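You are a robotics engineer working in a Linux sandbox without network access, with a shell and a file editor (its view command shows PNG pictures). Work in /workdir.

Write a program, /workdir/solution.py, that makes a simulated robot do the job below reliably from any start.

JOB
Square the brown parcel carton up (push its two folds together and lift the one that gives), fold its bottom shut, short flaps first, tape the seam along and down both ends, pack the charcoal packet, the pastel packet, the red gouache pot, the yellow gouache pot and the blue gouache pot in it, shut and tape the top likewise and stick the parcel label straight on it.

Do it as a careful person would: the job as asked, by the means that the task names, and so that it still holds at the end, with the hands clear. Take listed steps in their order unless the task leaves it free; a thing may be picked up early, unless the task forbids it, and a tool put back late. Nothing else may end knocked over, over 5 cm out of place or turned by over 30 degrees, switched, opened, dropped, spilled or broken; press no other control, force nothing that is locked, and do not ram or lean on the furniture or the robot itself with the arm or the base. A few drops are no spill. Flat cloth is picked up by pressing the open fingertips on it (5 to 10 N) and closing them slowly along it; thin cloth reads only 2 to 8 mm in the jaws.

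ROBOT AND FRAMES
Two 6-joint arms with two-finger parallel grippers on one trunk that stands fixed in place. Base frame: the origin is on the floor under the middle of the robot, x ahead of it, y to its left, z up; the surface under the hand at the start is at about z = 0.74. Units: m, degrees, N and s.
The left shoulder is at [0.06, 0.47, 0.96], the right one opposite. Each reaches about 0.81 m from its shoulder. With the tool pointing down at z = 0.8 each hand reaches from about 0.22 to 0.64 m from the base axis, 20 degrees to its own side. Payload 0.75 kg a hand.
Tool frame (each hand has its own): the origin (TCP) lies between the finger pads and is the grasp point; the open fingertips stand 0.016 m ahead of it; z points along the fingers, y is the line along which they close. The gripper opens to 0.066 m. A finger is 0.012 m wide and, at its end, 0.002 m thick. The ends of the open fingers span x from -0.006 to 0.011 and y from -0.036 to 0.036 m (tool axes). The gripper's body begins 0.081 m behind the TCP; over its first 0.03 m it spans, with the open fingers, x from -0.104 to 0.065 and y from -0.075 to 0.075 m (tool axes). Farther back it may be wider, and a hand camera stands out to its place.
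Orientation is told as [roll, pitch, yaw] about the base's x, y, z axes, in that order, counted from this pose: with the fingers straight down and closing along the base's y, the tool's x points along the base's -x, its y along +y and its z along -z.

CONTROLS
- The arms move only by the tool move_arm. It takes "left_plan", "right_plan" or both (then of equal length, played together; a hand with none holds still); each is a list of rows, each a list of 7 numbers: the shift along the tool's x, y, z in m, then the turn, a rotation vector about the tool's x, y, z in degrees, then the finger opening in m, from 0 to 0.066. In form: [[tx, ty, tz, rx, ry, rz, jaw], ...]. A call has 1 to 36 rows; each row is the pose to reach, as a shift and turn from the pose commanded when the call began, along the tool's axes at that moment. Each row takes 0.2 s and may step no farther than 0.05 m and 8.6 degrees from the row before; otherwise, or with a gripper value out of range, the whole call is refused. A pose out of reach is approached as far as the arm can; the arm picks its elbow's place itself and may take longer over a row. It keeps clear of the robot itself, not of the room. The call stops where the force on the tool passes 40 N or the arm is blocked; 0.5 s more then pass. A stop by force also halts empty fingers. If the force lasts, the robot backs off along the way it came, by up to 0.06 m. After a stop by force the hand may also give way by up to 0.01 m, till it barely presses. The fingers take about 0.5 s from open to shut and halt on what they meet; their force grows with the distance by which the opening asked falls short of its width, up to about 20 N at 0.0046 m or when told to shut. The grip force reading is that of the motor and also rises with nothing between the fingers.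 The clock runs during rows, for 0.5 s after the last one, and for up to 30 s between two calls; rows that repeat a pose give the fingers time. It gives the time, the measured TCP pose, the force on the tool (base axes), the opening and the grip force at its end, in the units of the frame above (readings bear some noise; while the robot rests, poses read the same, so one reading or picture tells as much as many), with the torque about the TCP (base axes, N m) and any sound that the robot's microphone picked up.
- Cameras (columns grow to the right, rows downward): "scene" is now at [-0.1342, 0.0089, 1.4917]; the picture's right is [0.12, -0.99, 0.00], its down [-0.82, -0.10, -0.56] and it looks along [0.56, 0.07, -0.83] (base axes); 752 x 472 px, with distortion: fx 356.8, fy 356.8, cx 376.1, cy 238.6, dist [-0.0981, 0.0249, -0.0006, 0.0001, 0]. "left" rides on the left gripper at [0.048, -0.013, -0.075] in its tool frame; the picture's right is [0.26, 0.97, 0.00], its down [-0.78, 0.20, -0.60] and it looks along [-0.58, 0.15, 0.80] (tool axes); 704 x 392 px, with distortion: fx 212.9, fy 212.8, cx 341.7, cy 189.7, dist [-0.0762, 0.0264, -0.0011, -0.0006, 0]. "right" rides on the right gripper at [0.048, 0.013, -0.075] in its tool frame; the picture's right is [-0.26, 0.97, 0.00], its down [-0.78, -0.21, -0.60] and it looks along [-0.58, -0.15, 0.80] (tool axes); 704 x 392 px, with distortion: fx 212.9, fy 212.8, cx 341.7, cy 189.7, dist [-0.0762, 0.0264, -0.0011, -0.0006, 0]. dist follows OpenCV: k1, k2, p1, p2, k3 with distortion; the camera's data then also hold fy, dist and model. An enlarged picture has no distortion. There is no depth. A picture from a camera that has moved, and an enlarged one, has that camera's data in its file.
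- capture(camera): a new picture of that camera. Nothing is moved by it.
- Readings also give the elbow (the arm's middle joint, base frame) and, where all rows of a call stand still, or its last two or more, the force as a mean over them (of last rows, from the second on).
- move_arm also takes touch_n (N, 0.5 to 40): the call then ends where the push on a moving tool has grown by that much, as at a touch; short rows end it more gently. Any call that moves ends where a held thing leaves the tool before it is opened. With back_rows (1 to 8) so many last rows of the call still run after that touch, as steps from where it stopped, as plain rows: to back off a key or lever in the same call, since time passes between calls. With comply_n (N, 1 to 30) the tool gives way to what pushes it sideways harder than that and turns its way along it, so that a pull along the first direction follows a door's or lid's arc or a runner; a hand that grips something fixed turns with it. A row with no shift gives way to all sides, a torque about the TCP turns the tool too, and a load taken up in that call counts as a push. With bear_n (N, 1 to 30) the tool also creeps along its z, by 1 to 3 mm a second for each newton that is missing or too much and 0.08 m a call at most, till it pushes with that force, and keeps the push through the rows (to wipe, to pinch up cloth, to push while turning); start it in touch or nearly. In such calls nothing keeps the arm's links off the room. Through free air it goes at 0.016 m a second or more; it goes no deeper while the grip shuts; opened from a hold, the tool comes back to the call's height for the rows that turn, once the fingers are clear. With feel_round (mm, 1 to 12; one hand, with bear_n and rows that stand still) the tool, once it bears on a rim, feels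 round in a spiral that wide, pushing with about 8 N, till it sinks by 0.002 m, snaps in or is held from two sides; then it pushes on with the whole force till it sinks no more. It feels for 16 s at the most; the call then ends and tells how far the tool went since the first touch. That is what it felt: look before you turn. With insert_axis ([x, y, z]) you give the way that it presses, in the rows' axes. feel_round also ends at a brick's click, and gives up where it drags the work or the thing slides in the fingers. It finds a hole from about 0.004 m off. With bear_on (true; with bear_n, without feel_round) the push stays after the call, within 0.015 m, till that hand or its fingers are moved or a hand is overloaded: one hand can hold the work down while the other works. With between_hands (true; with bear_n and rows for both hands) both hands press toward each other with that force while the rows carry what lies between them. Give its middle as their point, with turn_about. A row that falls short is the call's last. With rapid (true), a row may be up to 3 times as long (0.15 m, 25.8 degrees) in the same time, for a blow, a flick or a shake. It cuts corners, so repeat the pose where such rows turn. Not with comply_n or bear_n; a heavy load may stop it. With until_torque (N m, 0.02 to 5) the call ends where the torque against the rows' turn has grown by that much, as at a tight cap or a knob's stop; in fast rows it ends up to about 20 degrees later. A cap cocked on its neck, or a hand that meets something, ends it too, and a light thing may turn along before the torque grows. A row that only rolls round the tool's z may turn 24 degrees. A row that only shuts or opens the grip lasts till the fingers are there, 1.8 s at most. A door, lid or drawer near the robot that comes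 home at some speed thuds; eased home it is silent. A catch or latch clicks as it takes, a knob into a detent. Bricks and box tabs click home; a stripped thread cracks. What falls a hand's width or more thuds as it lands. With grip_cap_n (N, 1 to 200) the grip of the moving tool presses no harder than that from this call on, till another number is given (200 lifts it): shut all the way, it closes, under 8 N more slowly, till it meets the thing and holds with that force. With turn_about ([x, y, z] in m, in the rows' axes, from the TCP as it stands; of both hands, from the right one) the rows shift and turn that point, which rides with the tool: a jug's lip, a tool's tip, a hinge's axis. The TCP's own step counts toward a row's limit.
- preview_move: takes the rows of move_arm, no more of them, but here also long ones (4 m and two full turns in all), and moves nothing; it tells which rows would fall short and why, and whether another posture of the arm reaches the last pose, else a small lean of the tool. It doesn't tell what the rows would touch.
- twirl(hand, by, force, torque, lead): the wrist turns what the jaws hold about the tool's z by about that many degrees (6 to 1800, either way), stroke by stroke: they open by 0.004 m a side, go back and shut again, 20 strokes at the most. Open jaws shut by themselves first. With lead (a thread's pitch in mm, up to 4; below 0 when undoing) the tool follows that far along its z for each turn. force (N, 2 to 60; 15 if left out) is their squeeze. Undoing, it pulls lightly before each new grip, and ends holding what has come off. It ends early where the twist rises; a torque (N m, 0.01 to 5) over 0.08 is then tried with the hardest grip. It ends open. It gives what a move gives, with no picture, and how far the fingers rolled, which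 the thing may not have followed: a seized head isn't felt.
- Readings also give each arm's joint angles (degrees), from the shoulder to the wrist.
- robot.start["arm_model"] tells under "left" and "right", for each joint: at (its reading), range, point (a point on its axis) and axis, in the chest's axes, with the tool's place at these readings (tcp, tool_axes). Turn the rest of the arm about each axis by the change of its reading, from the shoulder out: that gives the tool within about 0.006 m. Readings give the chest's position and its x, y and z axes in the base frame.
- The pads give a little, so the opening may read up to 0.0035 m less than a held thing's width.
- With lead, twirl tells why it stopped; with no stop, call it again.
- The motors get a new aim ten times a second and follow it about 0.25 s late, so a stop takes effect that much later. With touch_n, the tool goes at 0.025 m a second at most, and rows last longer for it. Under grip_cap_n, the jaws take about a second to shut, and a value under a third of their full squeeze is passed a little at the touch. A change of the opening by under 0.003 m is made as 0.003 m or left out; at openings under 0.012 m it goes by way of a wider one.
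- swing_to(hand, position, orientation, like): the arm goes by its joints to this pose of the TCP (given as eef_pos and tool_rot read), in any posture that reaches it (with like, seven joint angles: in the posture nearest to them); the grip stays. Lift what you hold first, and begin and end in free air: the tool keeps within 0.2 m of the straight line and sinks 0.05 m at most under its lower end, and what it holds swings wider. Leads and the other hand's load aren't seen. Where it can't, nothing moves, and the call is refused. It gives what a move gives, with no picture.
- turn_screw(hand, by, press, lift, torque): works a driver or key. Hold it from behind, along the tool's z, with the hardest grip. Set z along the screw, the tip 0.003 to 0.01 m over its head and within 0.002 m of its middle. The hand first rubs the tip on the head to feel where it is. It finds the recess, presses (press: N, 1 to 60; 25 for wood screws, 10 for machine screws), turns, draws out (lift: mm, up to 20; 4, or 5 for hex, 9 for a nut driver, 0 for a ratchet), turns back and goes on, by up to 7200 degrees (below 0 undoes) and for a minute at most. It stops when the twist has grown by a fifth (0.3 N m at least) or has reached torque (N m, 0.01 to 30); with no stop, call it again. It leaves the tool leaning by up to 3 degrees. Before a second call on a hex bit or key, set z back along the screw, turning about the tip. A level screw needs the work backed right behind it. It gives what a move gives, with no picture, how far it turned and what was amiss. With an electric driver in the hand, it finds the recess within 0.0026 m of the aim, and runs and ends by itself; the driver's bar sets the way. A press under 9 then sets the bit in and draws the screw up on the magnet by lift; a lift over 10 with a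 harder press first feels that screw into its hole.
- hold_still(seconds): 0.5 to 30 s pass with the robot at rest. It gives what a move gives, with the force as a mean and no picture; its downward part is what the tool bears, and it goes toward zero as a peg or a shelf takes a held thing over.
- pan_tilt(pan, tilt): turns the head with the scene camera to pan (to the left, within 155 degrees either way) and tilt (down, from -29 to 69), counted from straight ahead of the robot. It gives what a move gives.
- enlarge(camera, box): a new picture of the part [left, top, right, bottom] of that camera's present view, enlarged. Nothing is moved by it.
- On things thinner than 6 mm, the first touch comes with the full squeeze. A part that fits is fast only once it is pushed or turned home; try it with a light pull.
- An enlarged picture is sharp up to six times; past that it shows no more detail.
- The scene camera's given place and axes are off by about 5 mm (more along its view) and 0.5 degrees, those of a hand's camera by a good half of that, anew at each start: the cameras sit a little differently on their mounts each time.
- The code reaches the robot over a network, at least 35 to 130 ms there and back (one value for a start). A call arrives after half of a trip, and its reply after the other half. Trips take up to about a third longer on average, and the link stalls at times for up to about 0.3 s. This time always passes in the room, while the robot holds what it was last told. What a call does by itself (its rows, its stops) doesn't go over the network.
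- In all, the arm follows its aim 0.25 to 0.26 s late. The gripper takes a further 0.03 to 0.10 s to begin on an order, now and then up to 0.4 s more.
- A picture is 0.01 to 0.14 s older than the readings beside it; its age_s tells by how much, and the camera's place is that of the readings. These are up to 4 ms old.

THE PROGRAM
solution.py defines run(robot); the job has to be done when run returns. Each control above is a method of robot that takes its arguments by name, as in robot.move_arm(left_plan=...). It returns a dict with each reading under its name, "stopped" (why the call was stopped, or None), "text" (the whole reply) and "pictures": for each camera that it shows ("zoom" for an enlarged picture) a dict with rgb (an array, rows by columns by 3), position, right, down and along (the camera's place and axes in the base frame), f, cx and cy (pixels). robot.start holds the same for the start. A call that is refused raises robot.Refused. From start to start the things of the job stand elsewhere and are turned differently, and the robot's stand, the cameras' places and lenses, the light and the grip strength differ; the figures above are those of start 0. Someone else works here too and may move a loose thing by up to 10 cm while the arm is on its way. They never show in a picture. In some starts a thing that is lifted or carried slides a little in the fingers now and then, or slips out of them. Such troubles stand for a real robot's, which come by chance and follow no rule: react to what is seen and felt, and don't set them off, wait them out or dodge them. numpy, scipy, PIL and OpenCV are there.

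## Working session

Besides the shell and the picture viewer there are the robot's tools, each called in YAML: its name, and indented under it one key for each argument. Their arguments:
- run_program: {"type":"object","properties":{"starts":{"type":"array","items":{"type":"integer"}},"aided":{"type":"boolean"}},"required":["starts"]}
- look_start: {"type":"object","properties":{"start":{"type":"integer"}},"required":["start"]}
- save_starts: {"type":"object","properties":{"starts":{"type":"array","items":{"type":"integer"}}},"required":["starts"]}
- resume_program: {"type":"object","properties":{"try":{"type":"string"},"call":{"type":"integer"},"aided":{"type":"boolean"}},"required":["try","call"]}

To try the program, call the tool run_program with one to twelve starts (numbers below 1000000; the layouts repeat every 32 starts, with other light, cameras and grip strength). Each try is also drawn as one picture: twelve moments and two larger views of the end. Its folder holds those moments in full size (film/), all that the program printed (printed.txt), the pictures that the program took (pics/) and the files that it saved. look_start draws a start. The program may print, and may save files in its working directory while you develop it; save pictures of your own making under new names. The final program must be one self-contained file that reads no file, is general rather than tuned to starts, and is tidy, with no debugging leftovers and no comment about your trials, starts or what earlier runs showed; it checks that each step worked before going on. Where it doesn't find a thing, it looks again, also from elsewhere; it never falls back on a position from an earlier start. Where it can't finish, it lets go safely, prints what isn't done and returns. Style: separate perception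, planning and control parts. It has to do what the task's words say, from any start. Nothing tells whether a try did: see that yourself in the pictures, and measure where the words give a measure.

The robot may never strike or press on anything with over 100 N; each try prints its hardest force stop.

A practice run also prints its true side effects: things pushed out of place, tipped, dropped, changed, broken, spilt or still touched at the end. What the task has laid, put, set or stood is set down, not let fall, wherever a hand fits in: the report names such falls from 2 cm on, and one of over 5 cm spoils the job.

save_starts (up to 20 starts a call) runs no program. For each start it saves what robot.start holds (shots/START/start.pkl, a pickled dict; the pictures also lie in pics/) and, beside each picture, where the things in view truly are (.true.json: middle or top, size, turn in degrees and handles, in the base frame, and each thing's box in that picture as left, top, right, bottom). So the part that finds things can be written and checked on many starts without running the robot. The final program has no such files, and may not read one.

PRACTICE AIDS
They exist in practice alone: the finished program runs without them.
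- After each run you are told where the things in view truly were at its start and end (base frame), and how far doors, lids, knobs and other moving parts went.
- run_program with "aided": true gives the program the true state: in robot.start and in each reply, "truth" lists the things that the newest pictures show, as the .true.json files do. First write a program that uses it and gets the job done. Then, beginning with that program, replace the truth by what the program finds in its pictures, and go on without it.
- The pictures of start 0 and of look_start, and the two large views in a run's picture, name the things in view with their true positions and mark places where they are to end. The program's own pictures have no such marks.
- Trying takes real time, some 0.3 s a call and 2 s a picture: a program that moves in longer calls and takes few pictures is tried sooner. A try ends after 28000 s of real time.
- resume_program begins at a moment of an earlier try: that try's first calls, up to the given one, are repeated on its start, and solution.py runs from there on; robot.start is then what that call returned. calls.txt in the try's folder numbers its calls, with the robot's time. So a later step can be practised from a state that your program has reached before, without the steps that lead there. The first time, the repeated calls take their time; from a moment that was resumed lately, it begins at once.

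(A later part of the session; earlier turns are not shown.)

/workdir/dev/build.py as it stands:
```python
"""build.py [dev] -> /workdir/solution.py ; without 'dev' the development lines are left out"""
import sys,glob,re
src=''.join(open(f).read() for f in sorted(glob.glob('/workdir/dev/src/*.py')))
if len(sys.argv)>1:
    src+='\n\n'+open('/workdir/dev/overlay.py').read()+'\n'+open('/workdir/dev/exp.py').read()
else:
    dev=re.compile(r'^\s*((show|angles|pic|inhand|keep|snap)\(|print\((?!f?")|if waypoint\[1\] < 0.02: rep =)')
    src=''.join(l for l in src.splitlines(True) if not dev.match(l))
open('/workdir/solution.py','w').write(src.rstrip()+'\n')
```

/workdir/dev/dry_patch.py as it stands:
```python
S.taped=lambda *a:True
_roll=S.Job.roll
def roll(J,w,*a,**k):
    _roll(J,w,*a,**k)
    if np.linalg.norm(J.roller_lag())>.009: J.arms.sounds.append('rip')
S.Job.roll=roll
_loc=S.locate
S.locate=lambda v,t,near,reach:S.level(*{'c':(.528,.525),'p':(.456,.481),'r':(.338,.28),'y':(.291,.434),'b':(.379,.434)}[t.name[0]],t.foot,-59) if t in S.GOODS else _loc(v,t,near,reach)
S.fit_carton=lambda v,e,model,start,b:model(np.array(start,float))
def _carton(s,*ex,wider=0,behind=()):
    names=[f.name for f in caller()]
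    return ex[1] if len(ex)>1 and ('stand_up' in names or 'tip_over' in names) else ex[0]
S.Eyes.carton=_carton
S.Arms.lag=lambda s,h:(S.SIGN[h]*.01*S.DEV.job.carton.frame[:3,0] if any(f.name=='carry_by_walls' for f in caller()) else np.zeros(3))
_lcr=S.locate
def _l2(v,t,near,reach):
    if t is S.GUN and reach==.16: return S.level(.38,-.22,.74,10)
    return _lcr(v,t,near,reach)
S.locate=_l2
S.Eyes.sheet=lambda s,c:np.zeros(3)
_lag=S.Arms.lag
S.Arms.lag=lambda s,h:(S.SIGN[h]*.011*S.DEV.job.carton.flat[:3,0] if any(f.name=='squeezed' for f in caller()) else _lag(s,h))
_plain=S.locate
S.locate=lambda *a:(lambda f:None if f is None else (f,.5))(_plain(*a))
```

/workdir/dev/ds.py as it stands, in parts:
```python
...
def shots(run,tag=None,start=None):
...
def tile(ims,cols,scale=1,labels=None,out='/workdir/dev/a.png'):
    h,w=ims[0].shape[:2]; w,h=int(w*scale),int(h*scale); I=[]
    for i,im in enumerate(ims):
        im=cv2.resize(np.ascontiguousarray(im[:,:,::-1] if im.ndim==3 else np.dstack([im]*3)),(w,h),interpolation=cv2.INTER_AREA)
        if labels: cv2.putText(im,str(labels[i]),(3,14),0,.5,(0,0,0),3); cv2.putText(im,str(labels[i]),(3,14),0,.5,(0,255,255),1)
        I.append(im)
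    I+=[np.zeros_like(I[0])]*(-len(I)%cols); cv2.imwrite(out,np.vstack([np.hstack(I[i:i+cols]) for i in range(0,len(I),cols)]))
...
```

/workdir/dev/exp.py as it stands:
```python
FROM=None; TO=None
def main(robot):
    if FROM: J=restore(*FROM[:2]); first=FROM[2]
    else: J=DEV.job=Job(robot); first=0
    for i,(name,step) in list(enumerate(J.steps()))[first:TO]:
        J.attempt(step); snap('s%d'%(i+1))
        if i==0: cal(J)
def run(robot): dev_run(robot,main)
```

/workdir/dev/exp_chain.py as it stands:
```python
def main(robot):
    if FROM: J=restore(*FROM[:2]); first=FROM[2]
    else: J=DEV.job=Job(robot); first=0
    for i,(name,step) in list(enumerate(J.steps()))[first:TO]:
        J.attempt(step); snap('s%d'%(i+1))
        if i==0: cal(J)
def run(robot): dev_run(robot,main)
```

```bash
cd /workdir; cat dev/chain.sh; cat dev/out.sh; ls runs | tail -12; wc dev/src/*.py; diff -rq dev/src dev/src_070
```

```text
#!/bin/bash
# chain.sh FROM TO : builds the dev program that runs steps FROM..TO
cd /workdir; (echo "FROM=${1:-None}; TO=${2:-None}"; cat dev/exp_chain.py) > dev/exp.py; python3 dev/build.py dev
#!/bin/bash
# out.sh [regex]: out.txt of every start of the newest run
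cd /workdir; N=${N:-$(ls runs | grep -E '^[0-9]' | sort -n | tail -1 | cut -c1-3)}
for d in runs/${N}_*; do echo "#### $d"; grep -E "${1:-.}" $d/out.txt | cut -c1-${W:-170} | tail -${T:-60}; done
069_start46
069_start74
070_start39
070_start40
070_start46
070_start47
070_start64
070_start67
070_start70
070_start73
070_start74
070_start76
   165    701   5418 dev/src/a_base.py
   374   2077  17916 dev/src/b_control.py
   666   3807  32877 dev/src/c_view.py
   505   3221  23620 dev/src/d_plan.py
   707   3325  35607 dev/src/e_job.py
  2417  13131 115438 total
Files dev/src/c_view.py and dev/src_070/c_view.py differ
Files dev/src/d_plan.py and dev/src_070/d_plan.py differ
Files dev/src/e_job.py and dev/src_070/e_job.py differ
```

```bash
cd /workdir; diff -r dev/src_070 dev/src | head -230
```

```text
diff -r dev/src_070/c_view.py dev/src/c_view.py
381c381,384
<     """Whether a spot on the seam's line differs so much in colour from the card beside it; None if it is not in view."""
---
>     """Whether a spot on the seam's line stands out so much from the card beside it; None if it is not in view.
> 
>     Tape is yellower than card. Where it glares, it is lighter and a little redder.
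>     """
384,385c387,389
<         seen = view.sample(view.seen.astype(np.float32), points).min() > 0.5
<         return np.median([view.sample(hue, points) for hue in (view.red, view.yellow)], axis=1) if seen else None
---
>         points = points[view.sample(view.seen.astype(np.float32), points) > 0.9]
>         channels = (view.red, view.yellow, view.light)
>         return np.median([view.sample(channel, points) for channel in channels], axis=1) if len(points) > 2 else None
388c392,393
<     contrasts = [np.linalg.norm(on - bare) for bare in beside if bare is not None and on is not None]
---
>     excesses = [on - bare for bare in beside if bare is not None and on is not None]
>     contrasts = [max(redder + 0.3 * max(lighter, 0), 0.7 * yellower) for redder, yellower, lighter in excesses]
543c548
<         view.seen &= view.mask([place(tool, finger(side, self.arms.width(hand), 0.06, 0.002)) for side in (-1, 1)]) == 0
---
>         view.hide([place(tool, finger(side, self.arms.width(hand), 0.06, 0.002)) for side in (-1, 1)])
diff -r dev/src_070/d_plan.py dev/src/d_plan.py
350c350
<     more than the given contrast.
---
>     more than the given contrast. While spots stay bare, the sidesteps across the seam are tried in turn.
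359a360
>     sidesteps: tuple = (0.0, 0.011, -0.011)
374c375
<                      (OVER_FAR_END,), (-1, 0.35, 220), 0.0145, 0.044, wall_spots(1), 0.22)
---
>                      (OVER_FAR_END,), (-1, 0.35, 220), 0.0145, 0.044, wall_spots(1), 0.12, (0.004, 0.015, 0.026, -0.008))
378c379
<                         ((0.008, 0.035, 96),), (0, -1, 0), 0.011, 0.024, lid_spots(1), 0.06)
---
>                         ((0.008, 0.035, 96),), (0, -1, 0), 0.011, 0.024, lid_spots(1), 0.04)
381c382
<                          ((-0.135, 0.035, 80),), (0, -1, 0), 0.011, 0.024, lid_spots(-1), 0.06)
---
>                          ((-0.135, 0.035, 80),), (0, -1, 0), 0.011, 0.024, lid_spots(-1), 0.04)
385c386
<                         ((-0.16, -0.03, 52), (-0.165, 0.035, 60)), (1, 0.5, -230), 0.011, 0.04, wall_spots(-1), 0.075)
---
>                         ((-0.16, -0.03, 52), (-0.165, 0.035, 60)), (1, 0.5, -230), 0.011, 0.04, wall_spots(-1), 0.07)
387,388c388
< SNAGGED_LAG = 0.018               # the roller lags by this much along a face when it is caught on an edge
< SIDESTEPS = (0.0, 0.011, -0.011)  # across the seam, tried in turn while a stroke leaves bare spots
---
> SNAGGED_LAG = 0.018  # the roller lags by this much along a face when it is caught on an edge
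392,393c392,393
<     """The way to where the hand's camera looks back at the end wall that the scene camera cannot see."""
<     points = [0.18, -0.08, LID + 0.055], [0.18, 0.0, LID + 0.008]
---
>     """The way to some places from which the hand's camera sees the end wall that the scene camera cannot."""
>     points = [[0.18, -0.08, LID + 0.055]] + [[0.18, across, LID + 0.008] for across in (0.0, -0.014, 0.014)]
diff -r dev/src_070/e_job.py dev/src/e_job.py
19c19
<         self.untaped, self.rips, self.passes = {}, Counter(), Counter()
---
>         self.untaped, self.passes = {}, Counter()
333c333
<             self.untaped, self.rips, self.passes = {stroke: np.zeros(3) for stroke in STROKES}, Counter(), Counter()
---
>             self.untaped, self.passes = {stroke: np.zeros(3) for stroke in STROKES}, Counter()
338c338
<             loose = min(self.carton.long) < 80 or self.rips[ALONG_FAR_HALF] < 2
---
>             loose = min(self.carton.long) < 80 or not self.passes
558c558
<         for _ in SIDESTEPS:
---
>         for _ in range(3):
568,569c568
<                 rips = self.stroke(stroke, self.untaped[stroke] + SIDESTEPS[self.passes[stroke] % len(SIDESTEPS)] * Y)
<                 self.rips[stroke] += rips
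---
>                 sidestep = stroke.sidesteps[self.passes[stroke] % len(stroke.sidesteps)]
571c570
<                 if rips and self.rips[stroke] > 1:
---
>                 if self.stroke(stroke, self.untaped[stroke] + sidestep * Y) > 1:
580c579,583
<         """Notes which of the strokes a picture shows to be done, and shifts the others toward their bare spots."""
---
>         """Notes which of the strokes a picture shows to be done, and shifts the others toward their bare spots.
> 
>         Tells whether it shows that of all of them.
>         """
>         telling = True
587c590,592
<             elif None not in shown:
---
>             elif None in shown:
>                 telling = False
>             else:
588a594
>         return telling
597,598c603,606
<         arms.follow({RIGHT: way})
<         self.review_tape(self.eyes.look_from(RIGHT), STROKES[:1])
---
>         for tool in way[1:]:
>             arms.follow({RIGHT: tool})
>             if self.review_tape(self.eyes.look_from(RIGHT), [UP_FAR_WALL]):
>                 break
```

```bash
cd /workdir; dev/chain.sh; cd dev; LAB='.38 -.44' LY=-7 timeout 550 python3 dry.py '!|TROUBLE|Error|ERROR' | grep -v 'SNAG\|q3min 49\|apart\|over deck\|body z' | tail -20; cd ..; N=070 dev/out.sh '== s13 '
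```

```text
   ! left glides 13 mm from carton in carry_by_walls:2010 self.park()
   ! right glides 16 mm from carton in tape:2282 self.move_gun(off_carton(carton, self.held_gun_frame()) + [b
   ! left glides 19 mm from carton in go_to_carton:1802 self.reach(paths)
   ! right glides 19 mm from carton in go_to_carton:1802 self.reach(paths)
 t 1153
#### runs/070_start39
== s13 @432 t=941.7
#### runs/070_start40
== s13 @414 t=914.8
#### runs/070_start46
== s13 @412 t=911.6
#### runs/070_start47
== s13 @586 t=1252.2
#### runs/070_start64
== s13 @428 t=926.1
#### runs/070_start67
== s13 @433 t=933.3
#### runs/070_start70
== s13 @411 t=893.5
#### runs/070_start73
== s13 @419 t=913.4
#### runs/070_start74
== s13 @442 t=965.2
#### runs/070_start76
== s13 @447 t=967.1
```

```bash
cd /workdir; sed -n 1,140p dev/src/e_job.py
```

```text
# ======================================================================================
# The job
# ======================================================================================

WORK_AREA = {FLAT_CARTON: ([0.37, 0.03], 0.17), GUN: ([0.38, -0.27], 0.16), LABEL: ([0.42, -0.42], 0.15),
             **{good: ([0.41, 0.41], 0.2) for good in GOODS}}
ATTEMPTS, TRIES = 8, 5  # of a whole step, and of a part of it


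class Job:
    """Each step begins with a look, so that it can be tried again after any trouble."""

    def __init__(self, robot):
        self.arms = Arms(robot)
        self.eyes = Eyes(self.arms)
        self.gun = self.gun_home = self.gun_rest = self.hang = self.grip = self.carton = None
        self.untaped, self.passes = {}, Counter()
        self.failures = 0

    def steps(self):
        return [("calibrating", self.calibrate),
                ("drawing the tape gun aside", self.draw_gun_aside),
                ("squaring the carton", self.square),
                ("standing it bottom up", partial(self.stand_up, standing(FOLDING_PLACE, BOTTOM_UP_Z))),
                ("shutting and taping the bottom", partial(self.seal, FOLDING_PLACE, BOTTOM_TAPING_PLACE)),
                ("tipping the carton over", self.tip_over),
                ("standing it upright", partial(self.stand_up, standing(PACKING_PLACE, UPRIGHT_Z))),
                ("spreading its flaps", partial(self.spread_long_flaps, PACKING_PLACE)),
                *[(f"packing the {good.name}", partial(self.pack, good)) for good in GOODS],
                ("shutting and taping the top", partial(self.seal, PACKING_PLACE, TOP_TAPING_PLACE)),
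                ("putting the tape gun back", self.return_gun),
                ("sticking the label on", self.stick_label),
                ("pressing the label down", self.press_label)]

    def attempt(self, step):
        for self.failures in range(ATTEMPTS):
            try:
                if self.failures:
                    self.withdraw()
                return step()
            except Trouble as trouble:
                print('  !! TROUBLE', DEV.n, trouble)
                last = trouble
                if isinstance(trouble, Slipped):
                    self.hold_gun(None)
        with suppress(Trouble):
            self.withdraw()
        raise last

    def withdraw(self):
        """Puts the gun down, lets go of the carton and takes the hands out of the way."""
        arms = self.arms
        if self.grip is not None:
            self.put_gun_down()
        arms.busy.clear()
        working = [hand for hand in HANDS if not arms.parked(hand)]
        if working:
            arms.grip({hand: min(arms.width(hand) + 0.015, JAW_OPEN) for hand in working})
        for hand in working:
            arms.move({hand: away(hand, arms.wanted(hand))})
        self.park()

    def reach(self, paths):
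        """Brings hands to the start of their paths."""
        for hand, path in paths.items():
            self.arms.travel(hand, path)

    def park(self, hands=HANDS):
        for hand in hands:
            self.arms.park(hand)

    def hover(self, thing, frame, paths_for):
        """Brings the hands near a thing, and again if it has been moved meanwhile. Gives its frame."""
        for _ in range(TRIES):
            self.reach(paths_for(frame))
            before, frame = frame, self.eyes.find(thing, frame[:2, 3])
            if close(before, frame, 0.015, 10) and not self.arms.parked(*paths_for(frame)):
                return frame
            print('  !! MOVED', thing.name, fr(before), fr(frame), tru(thing.name))
        raise Trouble(f"the {thing.name} does not stay put")

    def look_at_carton(self, *other_states):
        self.park()
        self.carton = self.eyes.find_carton(self.carton, *other_states)
        return self.carton.frame

    def go_to_carton(self, jaws, paths):
        """Brings the hands to the start of their paths, and makes sure that the carton is still there."""
        self.arms.grip(jaws)
        self.reach(paths)
        seen = self.eyes.carton(self.carton)
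        if seen is not None and not close(seen.frame, self.carton.frame, 0.02, 10):
            raise Trouble("the carton has been moved")

    # Getting ready --------------------------------------------------------------------

    def calibrate(self):
        arms, eyes = self.arms, self.eyes
        arms.grip({hand: JAW_OPEN for hand in HANDS})
        for hand in HANDS:
            arms.synchronise(hand)
            arms.glide(hand, [PARK_JOINTS])
        eyes.turn_head(0)
        eyes.learn_table_hue()
        for hand in HANDS:
            seen = 0
            for joints in SURVEY_POSTURES:
                arms.glide(hand, [joints, joints])
                seen += eyes.sight_fingertips(hand)
            arms.glide(hand, [PARK_JOINTS])
            if seen < len(SURVEY_POSTURES):
                raise Trouble(f"the {hand} fingertips are not to be seen")
        if eyes.update_calibration() > 0.002:
            raise Trouble("the camera and the arms do not agree")

    def feel_table(self, hand, tool):
        """Touches the table from just above it, and corrects the calibration by what is felt."""
        arms = self.arms
        corners = tip_corners(JAW_OPEN)
        arms.follow({hand: raised(tool, TABLE_Z + 0.002 - place(tool, corners)[:, 2].min())}, step=0.01)
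        if arms.feel_down(hand) and place(arms.measured(hand), corners)[:, 2].min() < TABLE_Z + 0.0055:
            self.eyes.calibration.touches += [(hand, arms.told(hand), corners, TABLE_Z)] * 3
            self.eyes.update_calibration()
        arms.move({hand: raised(tool, 0.015)}, step=0.01)

    def draw_gun_aside(self):
        self.gun = self.eyes.find(GUN, *WORK_AREA[GUN])
        self.gun_rest = gun_aside(self.eyes.find(LABEL, *WORK_AREA[LABEL]))
        self.draw_gun(self.gun_rest)

    def return_gun(self):
        self.bring_carton(LABELLING_PLACE, 0.02, 8)
        self.gun = self.eyes.find(GUN, self.gun[:2, 3])
        self.draw_gun(self.gun_home)

    def draw_gun(self, goal):
        """Slides the lying gun over the table."""
        self.grasp_gun(drawing_hold, FULL_GRIP, [drawing_hold(goal)])
```

```bash
cd /workdir; dev/chain.sh "(70,'s13',13)" 14; tail -30 dev/exp_chain.py
```

```text
def main(robot):
    if FROM: J=restore(*FROM[:2]); first=FROM[2]
    else: J=DEV.job=Job(robot); first=0
    for i,(name,step) in list(enumerate(J.steps()))[first:TO]:
        J.attempt(step); snap('s%d'%(i+1))
        if i==0: cal(J)
def run(robot): dev_run(robot,main)
```

resume_program:
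  try: "070_start74"
  call: 442
  aided: true

```text
start 74: the program ran to its end; ended at 1325 s after 189 calls; force stops 0; side effects: none; picture: runs/071_start74/film.png
truly, at the start (base frame, m): brown parcel carton middle [0.408, 0.137, 0.742], turned -88.0 degrees; charcoal packet middle [0.544, 0.383, 0.76], turned -87.0 degrees; brown parcel carton inside top [0.364, 0.135, 0.828], turned -88.0 degrees; pastel packet middle [0.459, 0.379, 0.759], turned -87.0 degrees; red gouache pot middle [0.297, 0.325, 0.774], turned -87.0 degrees; yellow gouache pot middle [0.292, 0.415, 0.774], turned -87.0 degrees; blue gouache pot middle [0.369, 0.374, 0.774], turned -87.0 degrees; parcel label middle [0.424, -0.427, 0.815], turned -71.0 degrees; brown parcel carton back bottom flap middle [0.321, -0.036, 0.752], turned to 0.0 degrees (shut 90.0, open 0.0); brown parcel carton front bottom flap middle [0.315, 0.134, 0.742], turned to 0.0 degrees (shut 90.0, open 0.0); brown parcel carton back wall middle [0.414, -0.033, 0.752], turned to 178.0 degrees (shut 90.0, open 0.0); brown parcel carton left bottom flap middle [0.317, 0.169, 0.749], turned to 0.0 degrees (shut 90.0, open 0.0); brown parcel carton left wall middle [0.407, 0.172, 0.749], turned to 2.0 degrees (shut 90.0, open 0.0); parcel goods board middle [0.419, 0.376, 0.744], turned -87.0 degrees; brown parcel carton back top flap middle [0.508, -0.029, 0.752], turned to 0.0 degrees (shut 90.0, open 0.0); brown parcel carton front top flap middle [0.502, 0.14, 0.742], turned to 0.0 degrees (shut 90.0, open 0.0)
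truly, at the end (base frame, m): brown parcel carton middle [0.418, 0.025, 0.792], turned -31.0 degrees; charcoal packet middle [0.326, -0.017, 0.759], turned 57.0 degrees; brown parcel carton inside top [0.373, -0.049, 0.748], turned -31.0 degrees; pastel packet middle [0.419, -0.072, 0.758], turned 63.0 degrees; red gouache pot middle [0.401, 0.004, 0.769], turned -29.0 degrees; yellow gouache pot middle [0.346, -0.088, 0.769], turned -29.0 degrees; blue gouache pot middle [0.373, -0.045, 0.769], turned -27.0 degrees; parcel label middle [0.424, -0.427, 0.815], turned -71.0 degrees; label feeder middle [0.448, -0.419, 0.777], turned -71.0 degrees; red tape gun middle [0.347, -0.292, 0.769], turned 12.0 degrees; parcel goods board middle [0.419, 0.376, 0.744], turned -87.0 degrees; brown parcel carton back wall middle [0.325, -0.121, 0.792], turned to 88.9 degrees (shut 90.0, open 0.0); brown parcel carton back top flap middle [0.347, -0.084, 0.843], turned to 90.1 degrees (shut 90.0, open 0.0); brown parcel carton right top flap middle [0.439, -0.088, 0.839], turned to 90.0 degrees (shut 90.0, open 0.0)
truly, parts that move: brown parcel carton back bottom flap turns from 90 (shut) to 0 (open) degrees: 0 at the start, 0 to 90.4 on the way, 90 at the end; brown parcel carton front bottom flap turns from 90 (shut) to 0 (open) degrees: 0 at the start, 0 to 90.4 on the way, 90 at the end; brown parcel carton back wall turns from 90 (shut) to 0 (open) degrees: 178 at the start, 45 to 178 on the way, 88.9 at the end; brown parcel carton left bottom flap turns from 90 (shut) to 0 (open) degrees: 0 at the start, -8.8 to 156.9 on the way, 89.7 at the end; brown parcel carton left wall turns from 90 (shut) to 0 (open) degrees: 2 at the start, 2 to 135 on the way, 91.1 at the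 end; brown parcel carton back top flap turns from 90 (shut) to 0 (open) degrees: 0 at the start, -54.1 to 90.3 on the way, 90.1 at the end; brown parcel carton front top flap turns from 90 (shut) to 0 (open) degrees: 0 at the start, -58.4 to 90.3 on the way, 90.3 at the end; brown parcel carton left top flap turns from 90 (shut) to 0 (open) degrees: 0 at the start, -8.1 to 141.6 on the way, 90 at the end
```

```bash
cd /workdir; dev/out.sh 'tape|!!|==|rip' | tail -60; cat dev/ds.py | head -60
```

```text
#### runs/071_start74
   gun at [ 353 -291  740] y13 rest [ 345 -293  740] y12 red tape gun [ 348 -295  769] y11.0 t0
515 93 15 129 > 135 -21 -19 116 e 14 -5 b 380 -53 -33 depth 44 rips 1 shift [0 4 0]
531 8 3 96 > 6 -10 10 97 e 0 12 b 379 -53 -32 depth 9 rips 1 shift [0 0 0]
-0.01 -0.02 -0.02 -0.01 0.00 -0.01 0.17 0.19 -0.01    tape 1 ......##.
-0.01 -0.00 9.00 9.00 9.00 9.00 9.00 9.00 -0.01    tape 2 ..??????.
0.01 0.01 0.02    tape 3 ...
556 100 12 127 > 118 14 12 123 e 7 17 b 379 -53 -32 depth 39 rips 4 shift [ 0 15  0]
573 8 -1 96 > -10 7 9 100 e 0 10 b 379 -53 -32 depth 15 rips 4 shift [-8 11  0]
588 -122 -4 85 > -129 -3 5 90 e -4 8 b 379 -56 -33 depth 18 rips 5 shift [8 0 0]
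607 -104 -31 40 > -140 -14 -51 52 e -9 -4 b 379 -56 -33 depth 33 rips 2 shift [0 0 0]
0.19 0.19 0.20 0.22 0.22 0.19 0.18 0.19 0.23    tape 1 #########
0.21 0.21 0.22 0.27 0.29 0.35 0.38 0.36 0.36    tape 2 #########
0.27 0.26 0.23    tape 3 ###
red tape gun [ 347 -292  770] y12.0 t1
0.25 0.25 0.25 0.27 0.30 0.30 0.28 0.29 0.29    tape 1 #########
0.24 0.25 0.25 0.27 0.30 0.34 0.33 0.33 0.33    tape 2 #########
0.28 0.27 0.25    tape 3 ###
0.39 0.39 0.41    tape 0 ###
== s14 @631 t=1324.8
import sys,glob,pickle,cv2,numpy as np,os
sys.dont_write_bytecode=True
for f in sorted(glob.glob('/workdir/dev/src/*.py')): exec(compile(open(f).read(),f,'exec'))
np.set_printoptions(precision=3,suppress=True,linewidth=200)
mm=lambda v:np.round(np.asarray(v)*1e3).astype(int)
def folders(run): return sorted(glob.glob('/workdir/runs/%03d_*'%run),key=lambda d:int(d.split('start')[-1]))
def shots(run,tag=None,start=None):
    out=[]
    for d in folders(run):
        st=int(d.split('start')[-1])
        if start is not None and st not in np.atleast_1d(start) or not os.path.exists(d+'/shots.pkl'): continue
        for s in pickle.load(open(d+'/shots.pkl','rb')):
            if tag is None or s['tag'].startswith(tag):
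                s['pic']['rgb']=cv2.imdecode(s['pic']['rgb'],1); s['start']=st; s['run']=run; out.append(s)
    return out
def tile(ims,cols,scale=1,labels=None,out='/workdir/dev/a.png'):
    h,w=ims[0].shape[:2]; w,h=int(w*scale),int(h*scale); I=[]
    for i,im in enumerate(ims):
        im=cv2.resize(np.ascontiguousarray(im[:,:,::-1] if im.ndim==3 else np.dstack([im]*3)),(w,h),interpolation=cv2.INTER_AREA)
        if labels: cv2.putText(im,str(labels[i]),(3,14),0,.5,(0,0,0),3); cv2.putText(im,str(labels[i]),(3,14),0,.5,(0,255,255),1)
        I.append(im)
    I+=[np.zeros_like(I[0])]*(-len(I)%cols); cv2.imwrite(out,np.vstack([np.hstack(I[i:i+cols]) for i in range(0,len(I),cols)]))
def sheet(S,cols,scale): tile([s['pic']['rgb'] for s in S],cols,scale,['%d %s %d'%(s['start'],s['tag'],s['n']) for s in S])
def proj(c,P):
    P=np.atleast_2d(P)-c['position']; z=P@c['along']; x=P@c['right']/z; y=P@c['down']/z
    k1,k2,p1,p2,k3=c.get('dist',[0]*5); r=x*x+y*y; g=1+k1*r+k2*r*r
    return np.column_stack([c['f']*(x*g+2*p1*x*y+p2*(r+2*x*x))+c['cx'],c.get('fy',c['f'])*(y*g+p1*(r+2*y*y)+2*p2*x*y)+c['cy']])
def onz(c,uv,z):
    uv=np.atleast_2d(np.asarray(uv,float)); K=np.array([[c['f'],0,c['cx']],[0,c.get('fy',c['f']),c['cy']],[0,0,1]])
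    n=cv2.undistortPointsIter(uv.reshape(-1,1,2),K,np.asarray(c.get('dist',np.zeros(5)),float),None,None,(3,40,1e-8)).reshape(-1,2)
    d=n[:,:1]*c['right']+n[:,1:]*c['down']+c['along']; return c['position']+d*((z-c['position'][2])/d[:,2:])
def cuboid(t):
    s=np.array(t['size'])/2; return place(level(*t['centre'],t['yaw']),np.array(list(itertools.product(*[(-x,x) for x in s]))))
def nudged(c,v):
    R=Rotation.from_rotvec(v[3:]).as_matrix(); return {**c,'position':c['position']+v[:3],**{k:R@c[k] for k in('right','down','along')}}
def truecam(S):
    """camera correction from truth boxes"""
    obs=[]
    for s in S:
        H,W=s['pic']['rgb'].shape[:2]
        for n,t in s['now'].items():
            if 'box' in t and n in('charcoal packet','pastel packet','parcel label','parcel goods board','label feeder') and min(t['box'][:2])>2 and t['box'][2]<W-3 and t['box'][3]<H-3: obs.append((s['pic'],cuboid(t),np.array(t['box']),n))
    def res(v):
        o=[]
        for c,P,b,n in obs: p=proj(nudged(c,v),P); o.append(np.r_[p.min(0),p.max(0)]-b)
        return np.r_[np.ravel(o),v[:3]/.01,v[3:]/.02]
    r=least_squares(res,np.zeros(6),loss='cauchy',x_scale=.005); return r.x,r.fun[:-6].reshape(-1,4),[o[3] for o in obs]
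def hue(st,run):
    v=View(shots(run,'flat',st)[0]['pic']); P=np.array([[x,y,.74] for x in np.arange(.55,.66,.02) for y in np.arange(-.05,.25,.02)])
    return np.median(v.sample(v.red,P)),np.median(v.sample(v.yellow,P))
g8=lambda e:np.clip(128+127*e,0,255).astype(np.uint8)
def draw(im,v,solids,c=(0,255,255)):
    for s in solids: cv2.polylines(im,[cv2.convexHull(v.project(s).round().astype(np.int32))],True,c,1)
    return im
def vw(s):
    v=View(s['pic'],s['mount'],s['hue']); v.hide([DECK]+[c for h in HANDS for c in robot_solids(h,s['q'][h],s['width'][h])]); return v
def grey8(e): return np.clip(128+127*e,0,255).astype(np.uint8)
```

```bash
cd /workdir/dev; python3 -c "
from ds import *
S=shots(71)
print([(s['tag'],s['n']) for s in S])
H=[s for s in S if s['tag'].startswith('hand')][-1:]+[s for s in S if not s['tag'].startswith('hand')][-1:]
tile([cv2.resize(s['pic']['rgb'],(704,420)) for s in H],2,1)
"
```

```text
[('carton', 444), ('carton', 448), ('spot', 458), ('carton', 459), ('carton', 465), ('carton', 474), ('carton', 478), ('carton', 481), ('spot', 487), ('held_gun', 493), ('carton', 494), ('held_gun', 496), ('held_gun', 519), ('tape', 534), ('held_gun', 535), ('carton', 536), ('held_gun', 538), ('held_gun', 560), ('held_gun', 577), ('held_gun', 591), ('tape', 610), ('held_gun', 612), ('carton', 624), ('inspect_tape', 625), ('hand', 629)]
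```

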